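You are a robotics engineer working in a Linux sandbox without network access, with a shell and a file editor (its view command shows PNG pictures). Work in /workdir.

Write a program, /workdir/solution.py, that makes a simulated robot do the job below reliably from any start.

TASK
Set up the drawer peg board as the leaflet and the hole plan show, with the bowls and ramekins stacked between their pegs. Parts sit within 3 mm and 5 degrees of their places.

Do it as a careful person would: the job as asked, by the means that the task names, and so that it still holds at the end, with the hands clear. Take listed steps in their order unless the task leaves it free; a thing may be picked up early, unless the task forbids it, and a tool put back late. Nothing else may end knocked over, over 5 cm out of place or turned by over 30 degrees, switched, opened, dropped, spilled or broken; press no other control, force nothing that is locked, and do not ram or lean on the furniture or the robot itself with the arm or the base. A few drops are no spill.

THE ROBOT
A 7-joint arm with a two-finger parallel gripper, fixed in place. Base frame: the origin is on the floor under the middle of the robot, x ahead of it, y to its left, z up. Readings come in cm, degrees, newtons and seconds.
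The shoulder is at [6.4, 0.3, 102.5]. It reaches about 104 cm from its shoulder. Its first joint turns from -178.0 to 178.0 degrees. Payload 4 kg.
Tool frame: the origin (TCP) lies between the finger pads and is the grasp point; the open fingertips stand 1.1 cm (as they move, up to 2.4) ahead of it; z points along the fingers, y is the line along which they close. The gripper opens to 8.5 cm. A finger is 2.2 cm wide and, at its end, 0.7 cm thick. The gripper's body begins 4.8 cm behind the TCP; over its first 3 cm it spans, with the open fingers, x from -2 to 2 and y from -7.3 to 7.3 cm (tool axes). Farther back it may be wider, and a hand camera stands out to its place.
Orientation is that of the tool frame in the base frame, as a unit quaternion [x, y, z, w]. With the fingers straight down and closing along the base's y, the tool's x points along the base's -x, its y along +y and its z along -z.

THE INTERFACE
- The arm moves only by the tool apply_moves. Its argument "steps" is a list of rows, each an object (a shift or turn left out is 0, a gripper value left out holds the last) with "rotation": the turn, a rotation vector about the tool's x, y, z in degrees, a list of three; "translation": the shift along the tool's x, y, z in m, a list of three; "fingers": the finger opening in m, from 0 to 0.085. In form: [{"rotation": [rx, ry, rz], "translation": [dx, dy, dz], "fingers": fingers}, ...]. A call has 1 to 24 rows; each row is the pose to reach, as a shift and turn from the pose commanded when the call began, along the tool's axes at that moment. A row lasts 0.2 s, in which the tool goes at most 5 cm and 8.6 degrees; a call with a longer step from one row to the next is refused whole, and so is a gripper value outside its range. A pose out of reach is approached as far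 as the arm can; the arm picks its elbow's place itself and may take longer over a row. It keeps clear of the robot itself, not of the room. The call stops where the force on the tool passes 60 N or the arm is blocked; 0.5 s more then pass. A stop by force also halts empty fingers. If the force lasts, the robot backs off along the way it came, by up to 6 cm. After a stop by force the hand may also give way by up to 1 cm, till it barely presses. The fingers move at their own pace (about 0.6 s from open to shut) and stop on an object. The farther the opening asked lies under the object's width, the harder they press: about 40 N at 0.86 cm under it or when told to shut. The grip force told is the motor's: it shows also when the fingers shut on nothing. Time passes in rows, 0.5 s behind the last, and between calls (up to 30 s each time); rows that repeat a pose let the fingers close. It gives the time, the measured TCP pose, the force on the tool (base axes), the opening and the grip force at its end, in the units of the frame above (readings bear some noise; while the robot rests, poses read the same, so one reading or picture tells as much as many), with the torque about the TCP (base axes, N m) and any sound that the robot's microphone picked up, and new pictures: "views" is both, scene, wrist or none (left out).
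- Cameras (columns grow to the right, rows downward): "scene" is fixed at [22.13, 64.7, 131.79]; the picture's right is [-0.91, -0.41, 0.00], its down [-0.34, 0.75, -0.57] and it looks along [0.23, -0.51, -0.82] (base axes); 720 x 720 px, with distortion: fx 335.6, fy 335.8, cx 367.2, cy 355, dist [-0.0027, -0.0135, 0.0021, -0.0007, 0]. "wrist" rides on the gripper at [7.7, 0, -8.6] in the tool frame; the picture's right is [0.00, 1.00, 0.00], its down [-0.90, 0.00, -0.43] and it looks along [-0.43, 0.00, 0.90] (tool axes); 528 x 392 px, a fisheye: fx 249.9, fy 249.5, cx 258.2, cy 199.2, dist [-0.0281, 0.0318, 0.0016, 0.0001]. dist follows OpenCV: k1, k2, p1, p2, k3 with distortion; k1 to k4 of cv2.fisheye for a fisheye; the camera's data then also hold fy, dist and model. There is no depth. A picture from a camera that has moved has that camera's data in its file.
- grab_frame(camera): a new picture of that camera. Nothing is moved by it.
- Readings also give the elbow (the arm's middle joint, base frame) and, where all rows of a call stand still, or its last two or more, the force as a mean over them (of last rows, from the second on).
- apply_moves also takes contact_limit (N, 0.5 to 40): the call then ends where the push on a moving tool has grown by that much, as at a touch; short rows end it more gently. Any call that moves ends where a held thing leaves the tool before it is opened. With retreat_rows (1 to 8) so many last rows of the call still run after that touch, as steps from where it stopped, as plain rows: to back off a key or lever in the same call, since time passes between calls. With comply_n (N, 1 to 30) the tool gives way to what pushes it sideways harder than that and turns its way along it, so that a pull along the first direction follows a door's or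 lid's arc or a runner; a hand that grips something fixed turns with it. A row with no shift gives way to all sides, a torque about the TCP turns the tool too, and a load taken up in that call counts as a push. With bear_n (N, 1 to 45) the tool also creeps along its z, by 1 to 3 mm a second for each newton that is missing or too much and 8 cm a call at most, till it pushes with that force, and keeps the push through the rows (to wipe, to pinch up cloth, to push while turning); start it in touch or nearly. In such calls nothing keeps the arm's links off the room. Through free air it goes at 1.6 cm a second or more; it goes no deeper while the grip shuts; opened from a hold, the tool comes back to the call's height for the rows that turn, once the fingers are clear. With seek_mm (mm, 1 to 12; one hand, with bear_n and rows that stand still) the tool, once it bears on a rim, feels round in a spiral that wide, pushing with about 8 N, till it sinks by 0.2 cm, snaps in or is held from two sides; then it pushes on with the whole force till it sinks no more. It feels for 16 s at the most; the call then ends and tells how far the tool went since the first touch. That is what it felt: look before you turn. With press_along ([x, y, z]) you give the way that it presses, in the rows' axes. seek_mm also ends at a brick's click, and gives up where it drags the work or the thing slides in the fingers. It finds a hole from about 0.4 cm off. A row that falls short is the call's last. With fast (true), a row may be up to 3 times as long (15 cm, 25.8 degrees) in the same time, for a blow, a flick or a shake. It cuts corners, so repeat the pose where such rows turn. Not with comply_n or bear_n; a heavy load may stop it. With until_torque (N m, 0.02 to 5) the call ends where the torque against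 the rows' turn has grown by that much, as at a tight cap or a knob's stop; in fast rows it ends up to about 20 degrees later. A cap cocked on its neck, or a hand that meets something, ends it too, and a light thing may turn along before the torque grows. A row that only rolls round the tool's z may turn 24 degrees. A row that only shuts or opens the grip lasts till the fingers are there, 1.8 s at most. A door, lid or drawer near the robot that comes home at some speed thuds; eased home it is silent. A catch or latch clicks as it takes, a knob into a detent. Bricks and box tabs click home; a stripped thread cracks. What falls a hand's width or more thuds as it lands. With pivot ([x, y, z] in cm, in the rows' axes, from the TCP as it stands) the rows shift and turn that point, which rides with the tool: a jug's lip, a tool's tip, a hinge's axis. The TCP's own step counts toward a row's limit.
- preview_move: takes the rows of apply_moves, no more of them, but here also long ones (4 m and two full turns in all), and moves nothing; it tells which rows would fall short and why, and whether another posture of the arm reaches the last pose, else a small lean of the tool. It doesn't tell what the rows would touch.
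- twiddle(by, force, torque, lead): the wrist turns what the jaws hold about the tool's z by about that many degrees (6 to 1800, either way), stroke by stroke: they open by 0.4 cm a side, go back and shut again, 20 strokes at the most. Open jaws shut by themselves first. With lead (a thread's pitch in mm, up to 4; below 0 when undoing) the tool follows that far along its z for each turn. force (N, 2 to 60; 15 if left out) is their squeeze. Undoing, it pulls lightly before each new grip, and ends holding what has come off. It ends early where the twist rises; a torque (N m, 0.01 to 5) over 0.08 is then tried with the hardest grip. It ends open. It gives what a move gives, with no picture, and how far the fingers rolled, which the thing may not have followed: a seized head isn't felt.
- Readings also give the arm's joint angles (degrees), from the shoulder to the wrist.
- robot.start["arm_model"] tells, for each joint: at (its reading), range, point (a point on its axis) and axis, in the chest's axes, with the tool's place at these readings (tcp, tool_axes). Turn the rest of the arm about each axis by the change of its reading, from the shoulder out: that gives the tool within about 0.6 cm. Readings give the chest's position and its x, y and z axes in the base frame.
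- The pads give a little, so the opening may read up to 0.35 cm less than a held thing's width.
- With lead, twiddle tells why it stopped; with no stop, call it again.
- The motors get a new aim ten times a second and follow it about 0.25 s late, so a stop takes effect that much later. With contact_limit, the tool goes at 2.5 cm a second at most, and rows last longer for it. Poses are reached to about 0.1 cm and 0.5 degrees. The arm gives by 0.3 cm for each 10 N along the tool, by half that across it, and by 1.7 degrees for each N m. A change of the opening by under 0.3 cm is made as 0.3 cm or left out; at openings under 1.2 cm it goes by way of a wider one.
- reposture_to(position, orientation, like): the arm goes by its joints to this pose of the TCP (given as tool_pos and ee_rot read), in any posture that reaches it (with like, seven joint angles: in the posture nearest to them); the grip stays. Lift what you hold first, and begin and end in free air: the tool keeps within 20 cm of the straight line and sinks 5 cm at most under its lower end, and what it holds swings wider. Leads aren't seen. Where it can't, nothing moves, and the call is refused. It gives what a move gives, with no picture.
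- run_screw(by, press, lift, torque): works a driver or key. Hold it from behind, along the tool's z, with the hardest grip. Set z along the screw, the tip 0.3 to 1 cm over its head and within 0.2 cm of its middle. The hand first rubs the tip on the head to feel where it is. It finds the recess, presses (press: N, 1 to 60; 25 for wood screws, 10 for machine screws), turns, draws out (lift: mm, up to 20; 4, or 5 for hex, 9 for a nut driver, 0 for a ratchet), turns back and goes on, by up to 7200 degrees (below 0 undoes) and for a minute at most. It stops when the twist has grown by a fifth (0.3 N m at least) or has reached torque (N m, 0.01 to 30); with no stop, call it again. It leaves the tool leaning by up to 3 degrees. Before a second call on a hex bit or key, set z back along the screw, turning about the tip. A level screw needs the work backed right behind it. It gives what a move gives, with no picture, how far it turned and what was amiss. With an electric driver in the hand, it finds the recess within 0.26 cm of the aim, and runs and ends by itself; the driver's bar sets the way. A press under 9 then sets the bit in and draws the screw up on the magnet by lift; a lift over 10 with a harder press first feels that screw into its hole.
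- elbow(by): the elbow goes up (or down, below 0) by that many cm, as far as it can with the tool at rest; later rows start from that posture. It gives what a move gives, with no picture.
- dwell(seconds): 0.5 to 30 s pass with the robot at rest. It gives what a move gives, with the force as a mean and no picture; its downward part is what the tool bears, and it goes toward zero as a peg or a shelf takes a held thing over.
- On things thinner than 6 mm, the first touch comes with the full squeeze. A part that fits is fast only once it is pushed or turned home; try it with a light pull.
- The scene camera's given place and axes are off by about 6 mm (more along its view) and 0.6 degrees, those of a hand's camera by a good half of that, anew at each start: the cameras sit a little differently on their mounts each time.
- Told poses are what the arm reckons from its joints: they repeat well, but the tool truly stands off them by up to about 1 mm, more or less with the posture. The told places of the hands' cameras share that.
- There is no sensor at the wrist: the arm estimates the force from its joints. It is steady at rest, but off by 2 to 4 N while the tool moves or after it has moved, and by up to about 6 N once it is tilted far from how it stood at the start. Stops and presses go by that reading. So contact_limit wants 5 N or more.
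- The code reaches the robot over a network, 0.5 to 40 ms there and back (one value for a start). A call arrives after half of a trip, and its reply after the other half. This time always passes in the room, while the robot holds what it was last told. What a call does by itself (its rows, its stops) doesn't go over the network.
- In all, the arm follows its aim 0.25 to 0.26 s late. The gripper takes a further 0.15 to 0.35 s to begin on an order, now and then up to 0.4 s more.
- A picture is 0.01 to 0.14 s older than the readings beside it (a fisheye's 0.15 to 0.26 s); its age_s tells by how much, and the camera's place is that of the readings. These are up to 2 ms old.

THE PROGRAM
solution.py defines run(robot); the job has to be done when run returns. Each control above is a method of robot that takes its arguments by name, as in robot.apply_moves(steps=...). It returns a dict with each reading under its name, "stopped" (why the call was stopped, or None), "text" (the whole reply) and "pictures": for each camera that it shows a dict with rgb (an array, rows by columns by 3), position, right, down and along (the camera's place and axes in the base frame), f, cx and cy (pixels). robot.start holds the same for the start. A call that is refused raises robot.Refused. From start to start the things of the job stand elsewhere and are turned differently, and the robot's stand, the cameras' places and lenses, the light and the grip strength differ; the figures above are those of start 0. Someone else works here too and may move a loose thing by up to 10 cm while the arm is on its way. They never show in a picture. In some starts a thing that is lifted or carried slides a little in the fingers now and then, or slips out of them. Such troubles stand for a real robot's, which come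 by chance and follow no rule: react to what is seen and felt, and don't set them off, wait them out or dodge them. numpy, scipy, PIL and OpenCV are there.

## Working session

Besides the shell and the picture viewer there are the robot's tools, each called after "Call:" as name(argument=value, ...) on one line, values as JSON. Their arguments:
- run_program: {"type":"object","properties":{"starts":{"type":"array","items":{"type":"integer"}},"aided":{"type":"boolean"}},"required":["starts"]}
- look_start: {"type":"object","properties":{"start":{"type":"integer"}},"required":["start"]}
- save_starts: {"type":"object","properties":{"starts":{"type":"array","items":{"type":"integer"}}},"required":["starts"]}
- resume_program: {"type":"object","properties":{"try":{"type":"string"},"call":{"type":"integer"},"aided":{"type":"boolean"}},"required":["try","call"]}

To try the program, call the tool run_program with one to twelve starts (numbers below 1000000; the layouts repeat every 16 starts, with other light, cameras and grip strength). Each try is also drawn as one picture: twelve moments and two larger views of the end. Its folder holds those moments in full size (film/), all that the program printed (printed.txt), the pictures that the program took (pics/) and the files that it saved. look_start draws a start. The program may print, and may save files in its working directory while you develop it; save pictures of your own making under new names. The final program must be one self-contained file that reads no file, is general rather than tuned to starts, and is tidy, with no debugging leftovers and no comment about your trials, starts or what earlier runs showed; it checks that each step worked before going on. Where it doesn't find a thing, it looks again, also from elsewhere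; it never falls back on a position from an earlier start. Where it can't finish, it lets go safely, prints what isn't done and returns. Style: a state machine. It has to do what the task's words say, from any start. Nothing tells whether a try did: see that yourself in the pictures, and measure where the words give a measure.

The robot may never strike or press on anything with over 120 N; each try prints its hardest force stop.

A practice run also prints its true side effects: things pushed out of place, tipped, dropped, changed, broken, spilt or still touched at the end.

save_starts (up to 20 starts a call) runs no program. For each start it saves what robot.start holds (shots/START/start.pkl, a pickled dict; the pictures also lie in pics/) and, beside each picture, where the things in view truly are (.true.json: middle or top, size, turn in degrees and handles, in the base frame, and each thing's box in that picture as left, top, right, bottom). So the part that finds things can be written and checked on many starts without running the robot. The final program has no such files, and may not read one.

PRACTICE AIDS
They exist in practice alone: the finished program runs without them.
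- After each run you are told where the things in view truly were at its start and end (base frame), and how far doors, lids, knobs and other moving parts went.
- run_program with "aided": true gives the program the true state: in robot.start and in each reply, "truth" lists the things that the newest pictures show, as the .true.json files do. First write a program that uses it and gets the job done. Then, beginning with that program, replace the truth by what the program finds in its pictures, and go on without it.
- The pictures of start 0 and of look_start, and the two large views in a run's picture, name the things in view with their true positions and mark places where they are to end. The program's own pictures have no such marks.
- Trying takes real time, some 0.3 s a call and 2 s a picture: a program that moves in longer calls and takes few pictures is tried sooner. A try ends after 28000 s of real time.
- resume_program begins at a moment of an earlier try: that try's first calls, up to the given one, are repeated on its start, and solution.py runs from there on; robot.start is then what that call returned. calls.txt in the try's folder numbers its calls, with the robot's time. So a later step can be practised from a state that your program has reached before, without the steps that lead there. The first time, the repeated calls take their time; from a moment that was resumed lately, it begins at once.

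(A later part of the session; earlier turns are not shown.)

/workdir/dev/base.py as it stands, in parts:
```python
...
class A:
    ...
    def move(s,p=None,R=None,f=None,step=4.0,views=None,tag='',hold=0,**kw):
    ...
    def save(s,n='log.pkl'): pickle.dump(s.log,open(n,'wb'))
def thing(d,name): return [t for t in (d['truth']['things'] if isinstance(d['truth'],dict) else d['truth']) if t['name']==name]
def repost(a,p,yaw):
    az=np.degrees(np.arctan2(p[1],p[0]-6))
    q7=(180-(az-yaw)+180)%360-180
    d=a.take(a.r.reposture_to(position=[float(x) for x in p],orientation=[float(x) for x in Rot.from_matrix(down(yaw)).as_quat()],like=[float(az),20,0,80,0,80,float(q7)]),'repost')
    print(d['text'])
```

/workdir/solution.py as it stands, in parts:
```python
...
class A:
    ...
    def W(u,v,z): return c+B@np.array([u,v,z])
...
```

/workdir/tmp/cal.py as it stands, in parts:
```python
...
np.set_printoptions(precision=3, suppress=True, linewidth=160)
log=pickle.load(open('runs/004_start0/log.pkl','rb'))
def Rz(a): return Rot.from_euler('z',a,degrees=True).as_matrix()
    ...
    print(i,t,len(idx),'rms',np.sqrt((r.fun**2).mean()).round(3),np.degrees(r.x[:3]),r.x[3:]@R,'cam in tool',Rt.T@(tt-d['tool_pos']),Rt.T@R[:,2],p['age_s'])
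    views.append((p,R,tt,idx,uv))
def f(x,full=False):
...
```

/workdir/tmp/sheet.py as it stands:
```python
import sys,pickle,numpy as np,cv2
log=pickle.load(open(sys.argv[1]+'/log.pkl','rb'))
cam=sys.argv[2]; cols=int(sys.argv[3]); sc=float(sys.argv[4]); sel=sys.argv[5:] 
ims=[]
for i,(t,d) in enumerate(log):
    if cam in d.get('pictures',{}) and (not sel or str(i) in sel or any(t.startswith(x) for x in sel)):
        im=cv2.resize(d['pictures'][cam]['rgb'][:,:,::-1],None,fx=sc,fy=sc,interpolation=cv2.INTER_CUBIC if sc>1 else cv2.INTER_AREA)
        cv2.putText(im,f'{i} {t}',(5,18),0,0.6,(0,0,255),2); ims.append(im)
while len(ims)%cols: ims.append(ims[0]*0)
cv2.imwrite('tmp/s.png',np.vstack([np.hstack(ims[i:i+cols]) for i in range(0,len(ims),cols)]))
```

Call:
run_program(starts=[0], aided=true)

```text
start 0: the program ran to its end; ended at 64 s after 38 calls; force stops 0; side effects: none; picture: runs/005_start0/film.png
truly, at the start (base frame, cm): drawer peg board middle [51.8, 38.1, 74.7], turned -58.0 degrees; drawer peg middle [17.5, 41.8, 78.9], turned -46.0 degrees; drawer peg middle [20.4, 38.8, 78.9], turned -46.0 degrees; drawer peg middle [23.3, 35.8, 78.9], turned -46.0 degrees; drawer peg middle [26.2, 32.8, 78.9], turned -46.0 degrees; drawer peg middle [29.1, 29.8, 78.9], turned -46.0 degrees; drawer peg middle [32.1, 26.7, 78.9], turned -46.0 degrees; drawer peg middle [35.0, 23.7, 78.9], turned -46.0 degrees; drawer peg middle [37.9, 20.7, 78.9], turned -46.0 degrees; drawer peg middle [40.8, 17.7, 78.9], turned -46.0 degrees; drawer peg middle [43.7, 14.7, 78.9], turned -46.0 degrees; drawer peg middle [46.7, 11.6, 78.9], turned -46.0 degrees; drawer peg middle [49.6, 8.6, 78.9], turned -46.0 degrees; blue dessert bowl middle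 [25.5, 51.4, 76.6], turned -45.0 degrees; blue dessert bowl middle [35.2, 61.2, 76.6], turned -46.0 degrees; teal dip bowl middle [64.0, 12.4, 76.0], turned -45.0 degrees
truly, at the end (base frame, cm): drawer peg board middle [51.8, 38.1, 74.7], turned -58.0 degrees; drawer peg middle [17.5, 41.8, 78.9], turned -46.0 degrees; drawer peg middle [20.4, 38.8, 78.9], turned -46.0 degrees; drawer peg middle [23.3, 35.8, 78.9], turned -46.0 degrees; drawer peg middle [26.2, 32.8, 78.9], turned -46.0 degrees; drawer peg middle [29.1, 29.8, 78.9], turned -46.0 degrees; drawer peg middle [32.1, 26.7, 78.9], turned -46.0 degrees; drawer peg middle [35.0, 23.7, 78.9], turned -46.0 degrees; drawer peg middle [37.9, 20.7, 78.9], turned -46.0 degrees; drawer peg middle [40.8, 17.7, 78.9], turned -46.0 degrees; drawer peg middle [43.7, 14.7, 78.9], turned -46.0 degrees; drawer peg middle [46.7, 11.6, 78.9], turned -46.0 degrees; drawer peg middle [49.6, 8.6, 78.9], turned -46.0 degrees; blue dessert bowl middle [25.5, 51.4, 76.6], turned -45.0 degrees; blue dessert bowl middle [35.2, 61.2, 76.6], turned -46.0 degrees; teal dip bowl middle [64.0, 12.4, 76.0], turned -45.0 degrees
, 60.4, 11.8, 82.5, 74.4] 
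ve_0 t 31.3 p [49.29 36.53 87.51] err [0.034 0.02  0.01 ] [0.015 0.362 0.048] F [0.3, -0.7, 0.5] op 8.52 0.0 q [41.1, 43.4, 2.2, 74.1, -1.8, 62.8, -6.7] 
ve_1 t 32.1 p [49.29 36.51 87.52] err [ 0.   -0.02  0.01] [ 0.032 -0.11   0.11 ] F [0.2, -0.7, 0.4] op 8.52 0.2 q [41.1, 43.4, 2.2, 74.2, -1.7, 62.8, -6.6] 
ve_2 t 34.4 p [49.29 36.5  87.52] err [0. 0. 0.] [0. 0. 0.] F [0.2, -0.7, 0.4] op 8.52 0.0 q [41.1, 43.4, 2.2, 74.2, -1.7, 62.8, -6.6] 
vf_0 t 37.3 p [47.02 39.93 87.43] err [-0.116  0.028 -0.07 ] [ 0.     0.    -0.154] F [0.8, -0.8, -0.7] op 8.52 0.0 q [57.4, 45.4, 25.5, 73.7, -19.8, 65.1, -88.4] 
vf_1 t 38.0 p [47.05 39.91 87.43] err [ 0.03 -0.02  0.  ] [0.    0.    0.156] F [0.9, -0.9, -0.7] op 8.52 0.1 q [57.3, 45.4, 25.5, 73.7, -19.7, 65.2, -88.2] 
vf_2 t 40.3 p [47.06 39.91 87.43] err [0.01 0.   0.  ] [0. 0. 0.] F [0.8, -0.9, -0.6] op 8.52 0.0 q [57.3, 45.4, 25.5, 73.7, -19.7, 65.1, -88.2] 
vg_0 t 42.4 p [ 49.21  36.55 100.44] err [-0.046  0.04  -0.06 ] [0.    0.    0.002] F [-0.4, 0.9, 0.6] op 8.52 0.1 q [53.1, 38.4, 26.9, 61.8, -16.4, 83.3, -87.4] 
vg_1 t 43.9 p [ 49.25  36.44 100.56] err [ 0.04 -0.11  0.12] [0. 0. 0.] F [-0.7, 1.3, 0.0] op 8.52 0.1 q [53.0, 38.3, 26.9, 61.8, -16.4, 83.4, -87.3] 
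vg_2 t 46.2 p [ 49.25  36.45 100.56] err [0. 0. 0.] [0. 0. 0.] F [-0.7, 1.3, 0.0] op 8.52 0.1 q [53.0, 38.3, 26.9, 61.8, -16.4, 83.4, -87.3] 
vh_0 t 49.1 p [49.31 36.61 87.46] err [ 0.054  0.1   -0.04 ] [ 0.146 -0.044 -0.019] F [-0.3, -0.2, 1.5] op 8.52 0.1 q [23.7, 45.2, -5.7, 77.2, -23.8, 61.8, 16.3] 
vh_1 t 49.9 p [49.3  36.5  87.51] err [-0.01 -0.11  0.05] [-0.121 -0.078 -0.208] F [-0.6, 0.0, 1.1] op 8.52 0.1 q [23.6, 45.1, -5.7, 77.3, -23.8, 61.8, 16.2] 
vh_2 t 52.2 p [49.3  36.51 87.51] err [0. 0. 0.] [0. 0. 0.] F [-0.5, 0.1, 1.1] op 8.52 0.0 q [23.6, 45.1, -5.7, 77.3, -23.8, 61.8, 16.2] 
side t 54.9 p [ 31.92  42.01 102.92] err [-0.08  0.01 -0.08] [-0.189 -0.173  0.048] F [-0.5, 0.4, -0.6] op 8.52 0.0 q [59.5, 25.9, 2.2, 75.8, -1.0, 77.9, -25.3] 
side t 57.3 p [ 32.03  42.07 103.  ] err [0.03 0.07 0.  ] [ 0.137  0.216 -0.151] F [-1.1, -0.7, -0.6] op 2.0 0.1 q [55.4, 26.7, -4.5, 74.7, 2.2, 78.9, 2.0] 
side t 59.6 p [ 32.04  41.94 103.03] err [ 0.04 -0.06  0.03] [ 0.082 -0.08   0.107] F [0.3, -0.3, -0.3] op 8.52 0.1 q [52.2, 26.5, -9.5, 75.3, 4.4, 78.3, 30.4] 
side t 63.6 p [ 31.98  42.02 103.  ] err [-0.02  0.02  0.  ] [-0.117  0.113 -0.052] F [-0.2, 0.5, -0.6] op 0.36 0.1 q [63.4, 26.1, 8.7, 75.6, -4.0, 78.6, -52.8]
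```

```bash
cd /workdir; sed -i 's#runs/004_start0#runs/005_start0#' tmp/cal.py; sed -i 's#    views.append((p,R,tt,idx,uv))#    if t.endswith("_2"): views.append((p,R,tt,idx,uv))#' tmp/cal.py; python3 tmp/cal.py | sed 's/np.float64//g; s/array//g'; python3 tmp/sheet.py runs/005_start0 scene 2 1 side
```

```text
3 va_0 44 rms 0.052 [-0.288 -0.094 -0.145] [ 0.113 -0.089  0.281] cam in tool [ 7.693  0.048 -8.703] [-0.432 -0.     0.902] 0.177
4 va_1 45 rms 0.053 [-0.313  0.147 -0.189] [ 0.002 -0.078  0.264] cam in tool [ 7.715  0.021 -8.695] [-0.432  0.001  0.902] 0.157
6 va_2 44 rms 0.052 [-0.282  0.142 -0.184] [ 0.007 -0.064  0.266] cam in tool [ 7.71   0.015 -8.707] [-0.432  0.001  0.902] 0.161
7 vb_0 41 rms 0.049 [-0.594  0.185 -0.177] [ 0.077 -0.091  0.297] cam in tool [ 7.711  0.021 -8.686] [-0.431  0.001  0.902] 0.172
8 vb_1 41 rms 0.047 [-0.356  0.111 -0.218] [ 0.02  -0.132  0.277] cam in tool [ 7.671  0.025 -8.722] [-0.432  0.     0.902] 0.176
10 vb_2 41 rms 0.046 [-0.345  0.109 -0.211] [ 0.022 -0.138  0.27 ] cam in tool [ 7.675  0.025 -8.731] [-0.432  0.     0.902] 0.179
11 vc_0 33 rms 0.074 [-0.43   0.05   0.112] [ 0.024 -0.009  0.232] cam in tool [ 7.674  0.008 -8.693] [-0.431 -0.001  0.902] 0.174
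12 vc_1 33 rms 0.076 [-0.438  0.164 -0.218] [-0.008 -0.111  0.258] cam in tool [ 7.656  0.013 -8.689] [-0.43  -0.002  0.903] 0.164
14 vc_2 33 rms 0.076 [-0.426  0.148 -0.224] [ 0.003 -0.11   0.255] cam in tool [ 7.656  0.013 -8.699] [-0.43  -0.002  0.903] 0.158
15 vd_0 41 rms 0.055 [-0.312  0.527 -0.082] [-0.097 -0.008 -0.011] cam in tool [ 7.668 -0.02  -8.663] [-0.431 -0.001  0.902] 0.169
16 vd_1 44 rms 0.061 [-0.48   0.165 -0.177] [ 0.007 -0.133  0.205] cam in tool [ 7.657 -0.016 -8.663] [-0.431 -0.002  0.903] 0.172
18 vd_2 44 rms 0.055 [-0.47   0.173 -0.172] [-0.004 -0.13   0.219] cam in tool [ 7.657 -0.016 -8.673] [-0.431 -0.002  0.902] 0.176
19 ve_0 45 rms 0.079 [-0.449  0.26  -0.357] [ 0.044 -0.157  0.272] cam in tool [ 7.655  0.05  -8.679] [-0.432 -0.001  0.902] 0.17
20 ve_1 45 rms 0.075 [-0.341  0.165 -0.174] [-0.009 -0.135  0.232] cam in tool [ 7.665  0.042 -8.674] [-0.433 -0.001  0.901] 0.151
22 ve_2 45 rms 0.072 [-0.348  0.17  -0.173] [-0.007 -0.139  0.227] cam in tool [ 7.654  0.029 -8.679] [-0.432 -0.     0.902] 0.154
23 vf_0 33 rms 0.058 [-0.329  0.124 -0.316] [-0.052 -0.171  0.165] cam in tool [ 7.718  0.026 -8.71 ] [-0.43   0.002  0.903] 0.182
24 vf_1 33 rms 0.069 [-0.301  0.133 -0.217] [-0.034 -0.128  0.201] cam in tool [ 7.722  0.003 -8.7  ] [-0.43   0.002  0.903] 0.152
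26 vf_2 33 rms 0.069 [-0.297  0.138 -0.213] [-0.036 -0.131  0.206] cam in tool [ 7.717  0.011 -8.71 ] [-0.43   0.002  0.903] 0.166
27 vg_0 35 rms 0.061 [-0.285  0.182 -0.19 ] [-0.084 -0.101  0.133] cam in tool [ 7.692  0.031 -8.68 ] [-0.43   0.002  0.903] 0.157
28 vg_1 34 rms 0.074 [-0.249  0.198 -0.228] [-0.052 -0.018  0.252] cam in tool [ 7.72   0.025 -8.68 ] [-0.43   0.002  0.903] 0.175
30 vg_2 35 rms 0.065 [-0.255  0.172 -0.214] [-0.067 -0.047  0.196] cam in tool [ 7.72   0.025 -8.68 ] [-0.43   0.002  0.903] 0.178
31 vh_0 42 rms 0.092 [-0.239  0.351  0.023] [-0.049 -0.084  0.213] cam in tool [ 7.657  0.024 -8.702] [-0.432 -0.001  0.902] 0.173
32 vh_1 42 rms 0.084 [-0.403  0.171 -0.238] [ 0.027 -0.137  0.264] cam in tool [ 7.696 -0.016 -8.661] [-0.433 -0.     0.902] 0.153
34 vh_2 42 rms 0.086 [-0.403  0.177 -0.238] [ 0.019 -0.138  0.255] cam in tool [ 7.691 -0.008 -8.665] [-0.433  0.     0.902] 0.18
[-0.44   0.12  -0.085] [-0.02  -0.149  0.242 -0.039  0.014  0.    -0.122  0.    -0.     0.    -0.     0.   ] [(([0.03, 0.08]), (0.07)), (([ 0.01, -0.01]), (0.1)), (([-0.06, -0.04]), (0.08)), (([ 0.1 , -0.03]), (0.11)), (([-0.09, -0.05]), (0.09)), (([-0.01, -0.08]), (0.12)), (([-0.11,  0.05]), (0.14)), (([0.09, 0.07]), (0.15))] 0.12033821767234183
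[-0.434  0.125 -0.078] [-0.024 -0.137  0.223 -0.04   0.013  0.025 -0.128  0.    -0.    -0.    -0.    -0.   ] [(([0.04, 0.05]), (0.06)), (([ 0.04, -0.06]), (0.1)), (([-0.06, -0.02]), (0.08)), (([ 0.09, -0.02]), (0.1)), (([-0.07, -0.02]), (0.1)), (([ 0.02, -0.08]), (0.13)), (([-0.1 ,  0.06]), (0.15)), (([0.01, 0.08]), (0.15))] 0.11613948009460548
[-0.36   0.108 -0.089] [-0.02  -0.153  0.254 -0.04   0.014  0.    -0.123 -0.017 -0.23  -0.047 -0.401  0.   ] [(([0.03, 0.06]), (0.07)), (([ 0.01, -0.02]), (0.09)), (([-0.07, -0.04]), (0.08)), (([ 0.09, -0.03]), (0.09)), (([-0.09, -0.04]), (0.1)), (([-0.01, -0.09]), (0.12)), (([-0.1 ,  0.07]), (0.14)), (([0.11, 0.07]), (0.14))] 0.11636605786489083
[-0.365  0.109 -0.09 ] [-0.021 -0.151  0.257 -0.039  0.015  0.    -0.121 -0.288 -0.513 -0.053 -0.399  0.001] [(([0.03, 0.04]), (0.07)), (([ 0.02, -0.06]), (0.09)), (([-0.08, -0.02]), (0.09)), (([ 0.08, -0.01]), (0.08)), (([-0.08, -0.04]), (0.1)), (([ 0.02, -0.07]), (0.13)), (([-0.09,  0.09]), (0.14)), (([0.07, 0.07]), (0.13))] 0.11362887207432201
```

View /workdir/tmp/s.png

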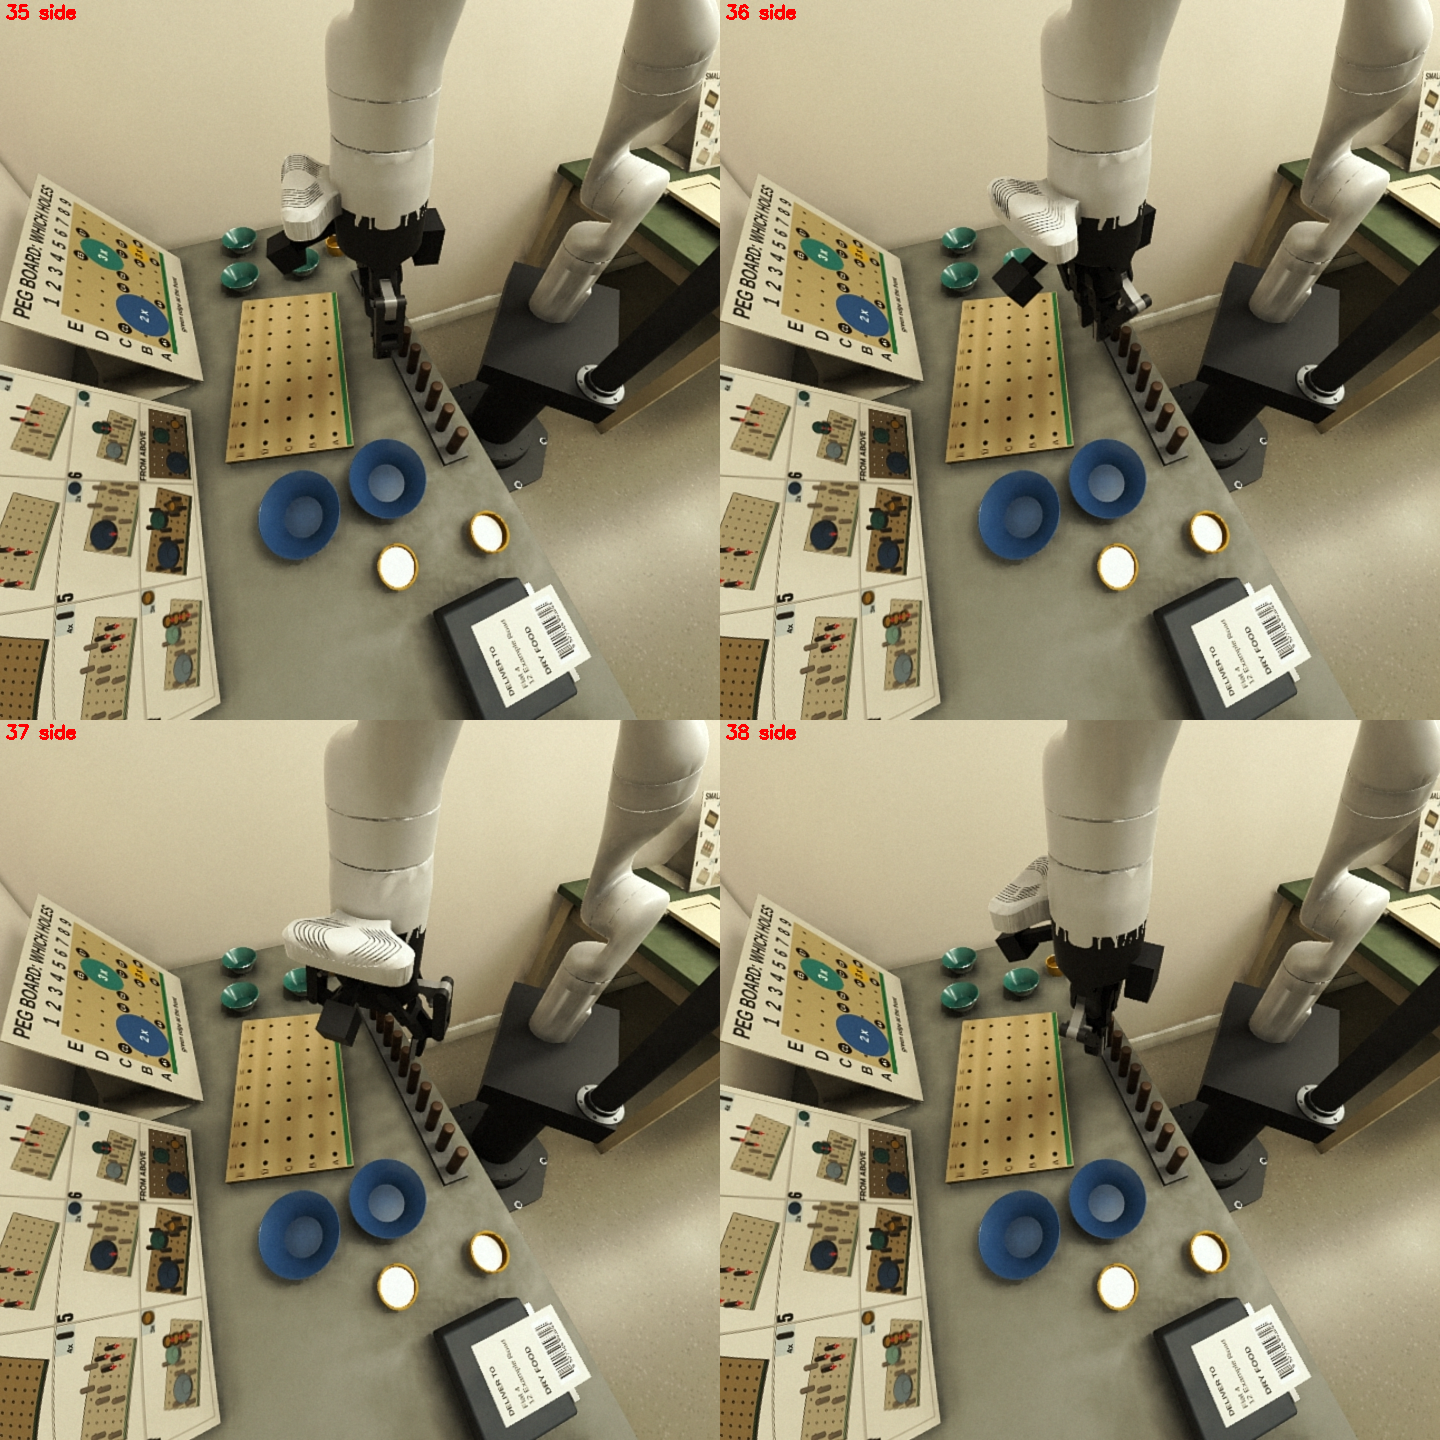

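```bash
cd /workdir; mkdir -p src; cat > src/10_geometry.py <<'E'
import cv2
import numpy as np
from scipy.optimize import least_squares
from scipy.spatial.transform import Rotation

UP = np.array([0.0, 0.0, 1.0])
PITCH = 4.0
HOLE_RADIUS = 0.43
GRID = np.array([[PITCH * (c - 4), PITCH * (r - 2), 0.0] for r in range(5) for c in range(9)])


def turn(axis, degrees):
    return Rotation.from_euler(axis, degrees, degrees=True).as_matrix()


def spin(rotation_vector):
    return cv2.Rodrigues(np.asarray(rotation_vector, float))[0]


def unit(v):
    return v / np.linalg.norm(v, axis=-1, keepdims=True)


def wrap(degrees):
    return (degrees + 180.0) % 360.0 - 180.0


def heading(v):
    return float(np.degrees(np.arctan2(v[1], v[0])))


def flat_distance(a, b):
    return float(np.hypot(a[0] - b[0], a[1] - b[1]))


def hand_axes(facing, pitch=0.0, roll=0.0):
    """Tool axes with the fingers down and the camera on the side of the compass angle `facing`.

    A pitch swings the fingertips toward the camera's side, a roll toward the tool's +y.
    """
    return turn("z", facing) @ np.diag([1.0, -1.0, -1.0]) @ turn("y", pitch) @ turn("x", -roll)


class View:
    """A picture with its camera; `mount` corrects the told place (turn and shift in camera axes)."""

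    def __init__(self, picture, mount=np.zeros(6)):
        self.picture = picture
        self.rgb = np.asarray(picture["rgb"], np.float32)
        u, _, vt = np.linalg.svd(np.array([picture["right"], picture["down"], picture["along"]], float).T)
        self.told_axes = u @ vt
        self.told_place = np.array(picture["position"], float)
        self.focal = np.array([picture["f"], picture.get("fy", picture["f"])], float)
        self.middle = np.array([picture["cx"], picture["cy"]], float)
        self.dist = np.zeros(5)
        told = np.asarray(picture.get("dist", []), float)
        self.dist[:len(told)] = told
        self.fisheye = picture.get("model") == "fisheye"
        self.clear = np.ones(self.rgb.shape[:2], np.uint8)
        self.set_mount(mount)

    def set_mount(self, mount):
        self.axes = self.told_axes @ spin(mount[:3])
        self.place = self.told_place + self.told_axes @ mount[3:]

    def project(self, points):
        c = (np.asarray(points, float) - self.place) @ self.axes
        k = self.dist
        if self.fisheye:
            r = np.maximum(np.hypot(c[..., 0], c[..., 1]), 1e-9)
            t = np.minimum(np.arctan2(r, c[..., 2]), 1.6)
            t2 = t * t
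            plane = c[..., :2] * (t * (1 + t2 * (k[0] + t2 * (k[1] + t2 * (k[2] + t2 * k[3])))) / r)[..., None]
        else:
            plane = c[..., :2] / np.maximum(c[..., 2:], 1e-3)
            x, y = plane[..., 0], plane[..., 1]
            r2 = np.minimum(x * x + y * y, 3.0)
            gain = 1 + r2 * (k[0] + r2 * (k[1] + r2 * k[4]))
            x, y = np.clip(x, -3, 3), np.clip(y, -3, 3)
            plane = np.stack([x * gain + 2 * k[2] * x * y + k[3] * (r2 + 2 * x * x),
                              y * gain + 2 * k[3] * x * y + k[2] * (r2 + 2 * y * y)], -1)
        return plane * self.focal + self.middle

    def at_pixels(self, image, pixels):
        """Values of an image of this view at these pixels, and which of them are in clear sight."""
        shape = pixels.shape[:-1]
        grid = np.clip(pixels, -9, 9999).astype(np.float32).reshape(-1, shape[-1], 2)
        values = cv2.remap(image, grid, None, cv2.INTER_LINEAR, borderMode=cv2.BORDER_REPLICATE)
        seen = cv2.remap(self.clear, grid, None, cv2.INTER_NEAREST) > 0
        return values.reshape(shape + image.shape[2:]), seen.reshape(shape)

    def at(self, image, points):
        return self.at_pixels(image, self.project(points))


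class Board:
    """The peg board: the top of its middle hole, and the heading from column 1 to column 9."""

    def __init__(self, centre, yaw):
        self.centre = np.array(centre, float)
        self.yaw = float(yaw)
        self.axes = turn("z", yaw)

    def point(self, local):
        return self.centre + np.asarray(local, float) @ self.axes.T

    def local(self, points):
        return (np.asarray(points, float) - self.centre) @ self.axes

    def hole(self, name):
        return self.point(GRID[9 * "ABCDE".index(name[0]) + int(name[1]) - 1])


def plane_points(centre, axes, half_size, per_cm):
    """A raster of points on a level plane."""
    u, v = (np.arange(-int(h * per_cm), int(h * per_cm) + 1) / per_cm for h in half_size)
    return centre + u[None, :, None] * axes[:, 0] + v[:, None, None] * axes[:, 1]


def measure_holes(view, board):
    """Indices and exact pixels of those holes that show cleanly near where `board` puts them."""
    patch = plane_points(np.zeros(3), np.eye(3), (0.9, 0.9), 15)
    reach = np.hypot(patch[..., 0], patch[..., 1])
    ring = (reach > 0.66) & (reach < 0.86)
    spots = board.point(GRID)
    red = np.ascontiguousarray(view.rgb[..., 0])
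    for window in (0.9, 0.75, 0.65, 0.65):
        values, seen = view.at(red, spots[:, None, None] + patch)
        wood = np.maximum(np.median(values[:, ring], axis=1), 1.0)[:, None, None]
        dark = np.clip((0.85 * wood - values) / (0.55 * wood), 0, 1) * (reach < window)
        area = dark.sum((1, 2))
        spots = spots + (dark[..., None] * patch).sum((1, 2)) / np.maximum(area, 1e-6)[:, None]
    radius = np.sqrt(area / np.pi) / 15
    clean = (values[:, ring] < 0.62 * wood[:, 0]).mean(1) < 0.03
    good = seen.all((1, 2)) & clean & (wood[:, 0, 0] > 45) & (np.abs(radius - HOLE_RADIUS) < 0.1)
    return np.flatnonzero(good), view.project(spots[good])
E
cat > dev/e2.py <<'E'
def calibrate(shots,board):
    obs=[]
    for pic in shots:
        v=View(pic); i,uv=measure_holes(v,board); obs.append((v,i,uv))
    def f(x):
        b=Board(board.centre+x[6:9],board.yaw+x[9]); out=[]
        for v,i,uv in obs:
            v.set_mount(x[:6]); out.append((v.project(b.point(GRID[i]))-uv).ravel())
        return np.concatenate(out)
    r=least_squares(f,np.zeros(10),loss='soft_l1',f_scale=0.3)
    print('cal',r.x,np.sqrt((r.fun**2).mean()),[len(o[1]) for o in obs])
    return r.x[:6],Board(board.centre+r.x[6:9],board.yaw+r.x[9])
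def refit(v,board):
    i,uv=measure_holes(v,board)
    r=least_squares(lambda x:(v.project(Board(board.centre+x[:3],board.yaw+x[3]).point(GRID[i]))-uv).ravel(),np.zeros(4),loss='soft_l1',f_scale=0.3)
    print('refit',len(i),r.x,np.sqrt((r.fun**2).mean()))
    return Board(board.centre+r.x[:3],board.yaw+r.x[3])
def run(robot):
    a=A(robot)
    b=thing(robot.start,'drawer peg board')[0]
    pegs=[np.array(t['centre']) for t in thing(robot.start,'drawer peg')]
    board=Board(b['centre'][:2]+[75.5],b['yaw']); board.centre=board.point([0,0.25,0])
    az=b['yaw']+90; W=lambda *x: board.point(x)
    try:
        a.move(a.p+[0,0,6])
        repost(a,W(0,-12,36),az-180)
        shots=[]
        for p,R in ((W(0,-3,22),hand_axes(az,20)),(W(4,-3,12),hand_axes(az+90)),(W(0,-3,12),hand_axes(az,0,25)),(W(-4,-3,12),hand_axes(az-90))):
            shots.append(a.move(p,R,hold=4,views='wrist',tag='cal')['pictures']['wrist'])
        mount,board=calibrate(shots,board)
        rk=heading(pegs[-1]-pegs[0])+90
        for n,(k,hole,al,off) in enumerate(((0,'A1',20,0),(1,'C1',0,0),(2,'A4',20,0.08),(3,'C4',20,0.16),(4,'C5',20,0.3))):
            top=np.array([*pegs[k][:2],83.4]); R=hand_axes(rk,al)
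            a.move([*a.p[:2],93])
            a.move(top+[0,0,5],R,f=3.2,hold=4,views='wrist',tag='over')
            a.move(top+[0,0,-1.0],R,step=1.5,hold=3,tag='down')
            a.move(f=0,hold=3,tag='shut'); g=a.p.copy()
            for z in (0.3,0.6,1.0,2): a.move(g+[0,0,z],R,step=0.3,hold=2,tag='lift')
            a.move(g+[0,0,10],R,hold=3,views='both',tag='lifted')
            rel=g-(top-[0,0,9]); print('rel',rel)
            R2=hand_axes(az,al); rel=R2@R.T@rel
            h=board.hole(hole)
            a.move(h+rel+[0,0,9],R2,tag='trans')
            d=a.move(h+rel+[0,0,0.6],R2,hold=4,views='both',tag='hover')
            board=refit(View(d['pictures']['wrist'],mount),board); h=board.hole(hole)+off*board.axes[:,0]
            for z in (0.3,0.1,-0.1,-0.3,-0.5,-0.7,-0.9,-1.1,-1.3,-1.5,-1.7):
                d=a.move(h+rel+[0,0,z],R2,hold=2,tag='in %.1f'%z)
                if abs(d['wrist_force'][2])>22: break
            a.move(hold=2,views='wrist',tag='in')
            if d['tool_pos'][2]>(h+rel)[2]-0.6:
                print('NOT IN'); break
            a.move(f=3.2,hold=3,tag='open')
            d=a.move(a.p+[0,0,7],hold=3,views='wrist',tag='left')
            print(h,[t for t in thing(d,'drawer peg') if flat_distance(t['centre'],h)<2], thing(d,'drawer peg board'))
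    finally:
        a.save()
E
cat dev/base.py src/10_geometry.py dev/e2.py > solution.py
```

```text
(no output)
```

Call:
run_program(starts=[0], aided=true)

```text
start 0: the program ran to its end; ended at 158 s after 100 calls; force stops 0; side effects: pb peg3 is still touched; picture: runs/006_start0/film.png
truly, at the start (base frame, cm): drawer peg board middle [51.8, 38.1, 74.7], turned -58.0 degrees; drawer peg middle [17.5, 41.8, 78.9], turned -46.0 degrees; drawer peg middle [20.4, 38.8, 78.9], turned -46.0 degrees; drawer peg middle [23.3, 35.8, 78.9], turned -46.0 degrees; drawer peg middle [26.2, 32.8, 78.9], turned -46.0 degrees; drawer peg middle [29.1, 29.8, 78.9], turned -46.0 degrees; drawer peg middle [32.1, 26.7, 78.9], turned -46.0 degrees; drawer peg middle [35.0, 23.7, 78.9], turned -46.0 degrees; drawer peg middle [37.9, 20.7, 78.9], turned -46.0 degrees; drawer peg middle [40.8, 17.7, 78.9], turned -46.0 degrees; drawer peg middle [43.7, 14.7, 78.9], turned -46.0 degrees; drawer peg middle [46.7, 11.6, 78.9], turned -46.0 degrees; drawer peg middle [49.6, 8.6, 78.9], turned -46.0 degrees; blue dessert bowl middle [25.5, 51.4, 76.6], turned -45.0 degrees; blue dessert bowl middle [35.2, 61.2, 76.6], turned -46.0 degrees; teal dip bowl middle [64.0, 12.4, 76.0], turned -45.0 degrees
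truly, at the end (base frame, cm): drawer peg board middle [51.8, 38.0, 74.7], turned -58.0 degrees; drawer peg middle [36.8, 47.6, 79.0], turned -58.0 degrees; drawer peg middle [43.6, 51.7, 79.0], turned -58.0 degrees; drawer peg middle [43.1, 37.3, 79.0], turned -58.0 degrees; drawer peg middle [50.2, 41.6, 80.0], turned -58.0 degrees; drawer peg middle [29.1, 29.7, 78.9], turned -46.0 degrees; drawer peg middle [32.1, 26.7, 78.9], turned -46.0 degrees; drawer peg middle [35.0, 23.7, 78.9], turned -46.0 degrees; drawer peg middle [37.9, 20.6, 78.9], turned -46.0 degrees; drawer peg middle [40.8, 17.6, 78.9], turned -46.0 degrees; drawer peg middle [43.8, 14.6, 78.9], turned -46.0 degrees; drawer peg middle [46.7, 11.6, 78.9], turned -46.0 degrees; drawer peg middle [49.6, 8.6, 78.9], turned -46.0 degrees; blue dessert bowl middle [25.5, 51.4, 76.6], turned -45.0 degrees; blue dessert bowl middle [35.2, 61.2, 76.6], turned -46.0 degrees; teal dip bowl middle [64.0, 12.4, 76.0], turned -45.0 degrees
 139.1 p [26.2  32.85 82.71] err [0.01 0.08 0.02] [-0.046 -0.037 -0.289] F [-1.3, 1.0, -1.3] op 2.0 40.4 q [74.5, 23.8, 14.1, 135.1, 11.5, 2.7, -30.0] 
lift t 140.2 p [26.23 32.79 82.9 ] err [ 0.04  0.02 -0.09] [0.119 0.195 0.367] F [-1.5, 1.6, -1.5] op 2.0 39.9 q [74.5, 23.4, 14.1, 134.9, 11.8, 3.6, -29.7] 
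lift t 141.5 p [26.16 32.7  83.43] err [-0.03 -0.07  0.04] [-0.071 -0.048 -0.142] F [-0.5, 0.7, -1.9] op 2.0 39.8 q [74.2, 22.4, 13.8, 135.0, 11.5, 4.2, -29.7] 
lift t 143.3 p [26.25 32.77 84.38] err [ 0.06  0.   -0.01] [-0.071 -0.048 -0.142] F [-0.4, 0.5, -3.2] op 2.0 39.7 q [73.8, 20.7, 13.3, 134.2, 11.5, 6.7, -29.4] 
lifted t 145.0 p [26.14 32.79 92.44] err [-0.05  0.02  0.05] [ 0.266 -0.019  0.025] F [-0.7, 0.4, -2.4] op 2.0 40.1 q [74.0, 8.7, 11.6, 127.2, 11.3, 25.8, -28.2] 
rel [-0.01 -0.03  7.99]
trans t 147.0 p [49.75 41.7  92.48] err [-0.072  0.08  -0.138] [-0.325  0.138  0.137] F [-1.1, 0.5, -1.3] op 2.0 39.9 q [52.9, 33.4, 11.4, 87.7, -3.7, 39.9, -9.7] 
hover t 148.9 p [49.87 41.59 84.32] err [ 0.048 -0.03   0.102] [ 0.157 -0.092 -0.145] F [0.1, 1.2, -1.5] op 2.0 39.8 q [52.4, 40.0, 10.6, 93.2, -4.3, 27.8, -10.2] 
refit 33 [ 0.015 -0.062  0.003  0.041] 0.10082956436738201
in 0.3 t 150.1 p [49.97 41.45 83.9 ] err [ 0.05   0.028 -0.021] [ 0.157 -0.092 -0.145] F [0.1, 1.0, -0.4] op 2.0 40.3 q [52.2, 40.4, 10.4, 93.4, -4.3, 27.1, -10.1] 
in 0.1 t 151.2 p [49.85 41.39 83.71] err [-0.07  -0.032 -0.011] [-0.044  0.364  0.266] F [0.4, 0.9, -0.1] op 2.0 40.2 q [51.7, 40.6, 9.8, 93.2, -4.4, 27.6, -9.4] 
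in -0.1 t 152.4 p [49.95 41.44 83.52] err [ 0.03   0.018 -0.001] [ 0.075 -0.089  0.319] F [0.5, 0.7, 0.0] op 2.0 40.0 q [51.8, 40.7, 10.0, 93.7, -4.3, 26.5, -9.5] 
in -0.3 t 153.5 p [49.92 41.43 83.5 ] err [-0.     0.008  0.179] [ 0.136 -0.467 -0.117] F [1.4, 1.2, 2.3] op 2.0 40.1 q [52.2, 40.7, 10.4, 94.0, -4.3, 26.0, -10.1] 
in -0.5 t 154.7 p [50.   41.43 83.5 ] err [0.08  0.008 0.379] [-0.103  0.058 -0.303] F [1.0, -0.3, 6.9] op 2.0 40.0 q [51.5, 40.8, 9.8, 93.4, -4.6, 26.8, -9.7] 
in -0.7 t 155.8 p [50.   41.46 83.48] err [0.08  0.038 0.559] [-0.2   -0.296  0.159] F [-0.3, -1.7, 15.0] op 2.0 40.0 q [51.4, 40.7, 9.6, 93.8, -4.4, 26.1, -9.4] 
in -0.9 t 156.9 p [50.19 41.68 83.38] err [0.27  0.258 0.659] [-0.004 -0.61   0.226] F [1.1, -0.4, 23.3] op 2.0 39.7 q [51.9, 41.1, 10.1, 93.4, -4.3, 25.9, -9.8] 
in t 158.1 p [50.19 41.69 83.38] err [0.   0.01 0.  ] [0. 0. 0.] F [1.1, -0.2, 23.3] op 2.0 40.0 q [51.9, 41.1, 10.1, 93.4, -4.3, 25.9, -9.8] 
NOT IN
```

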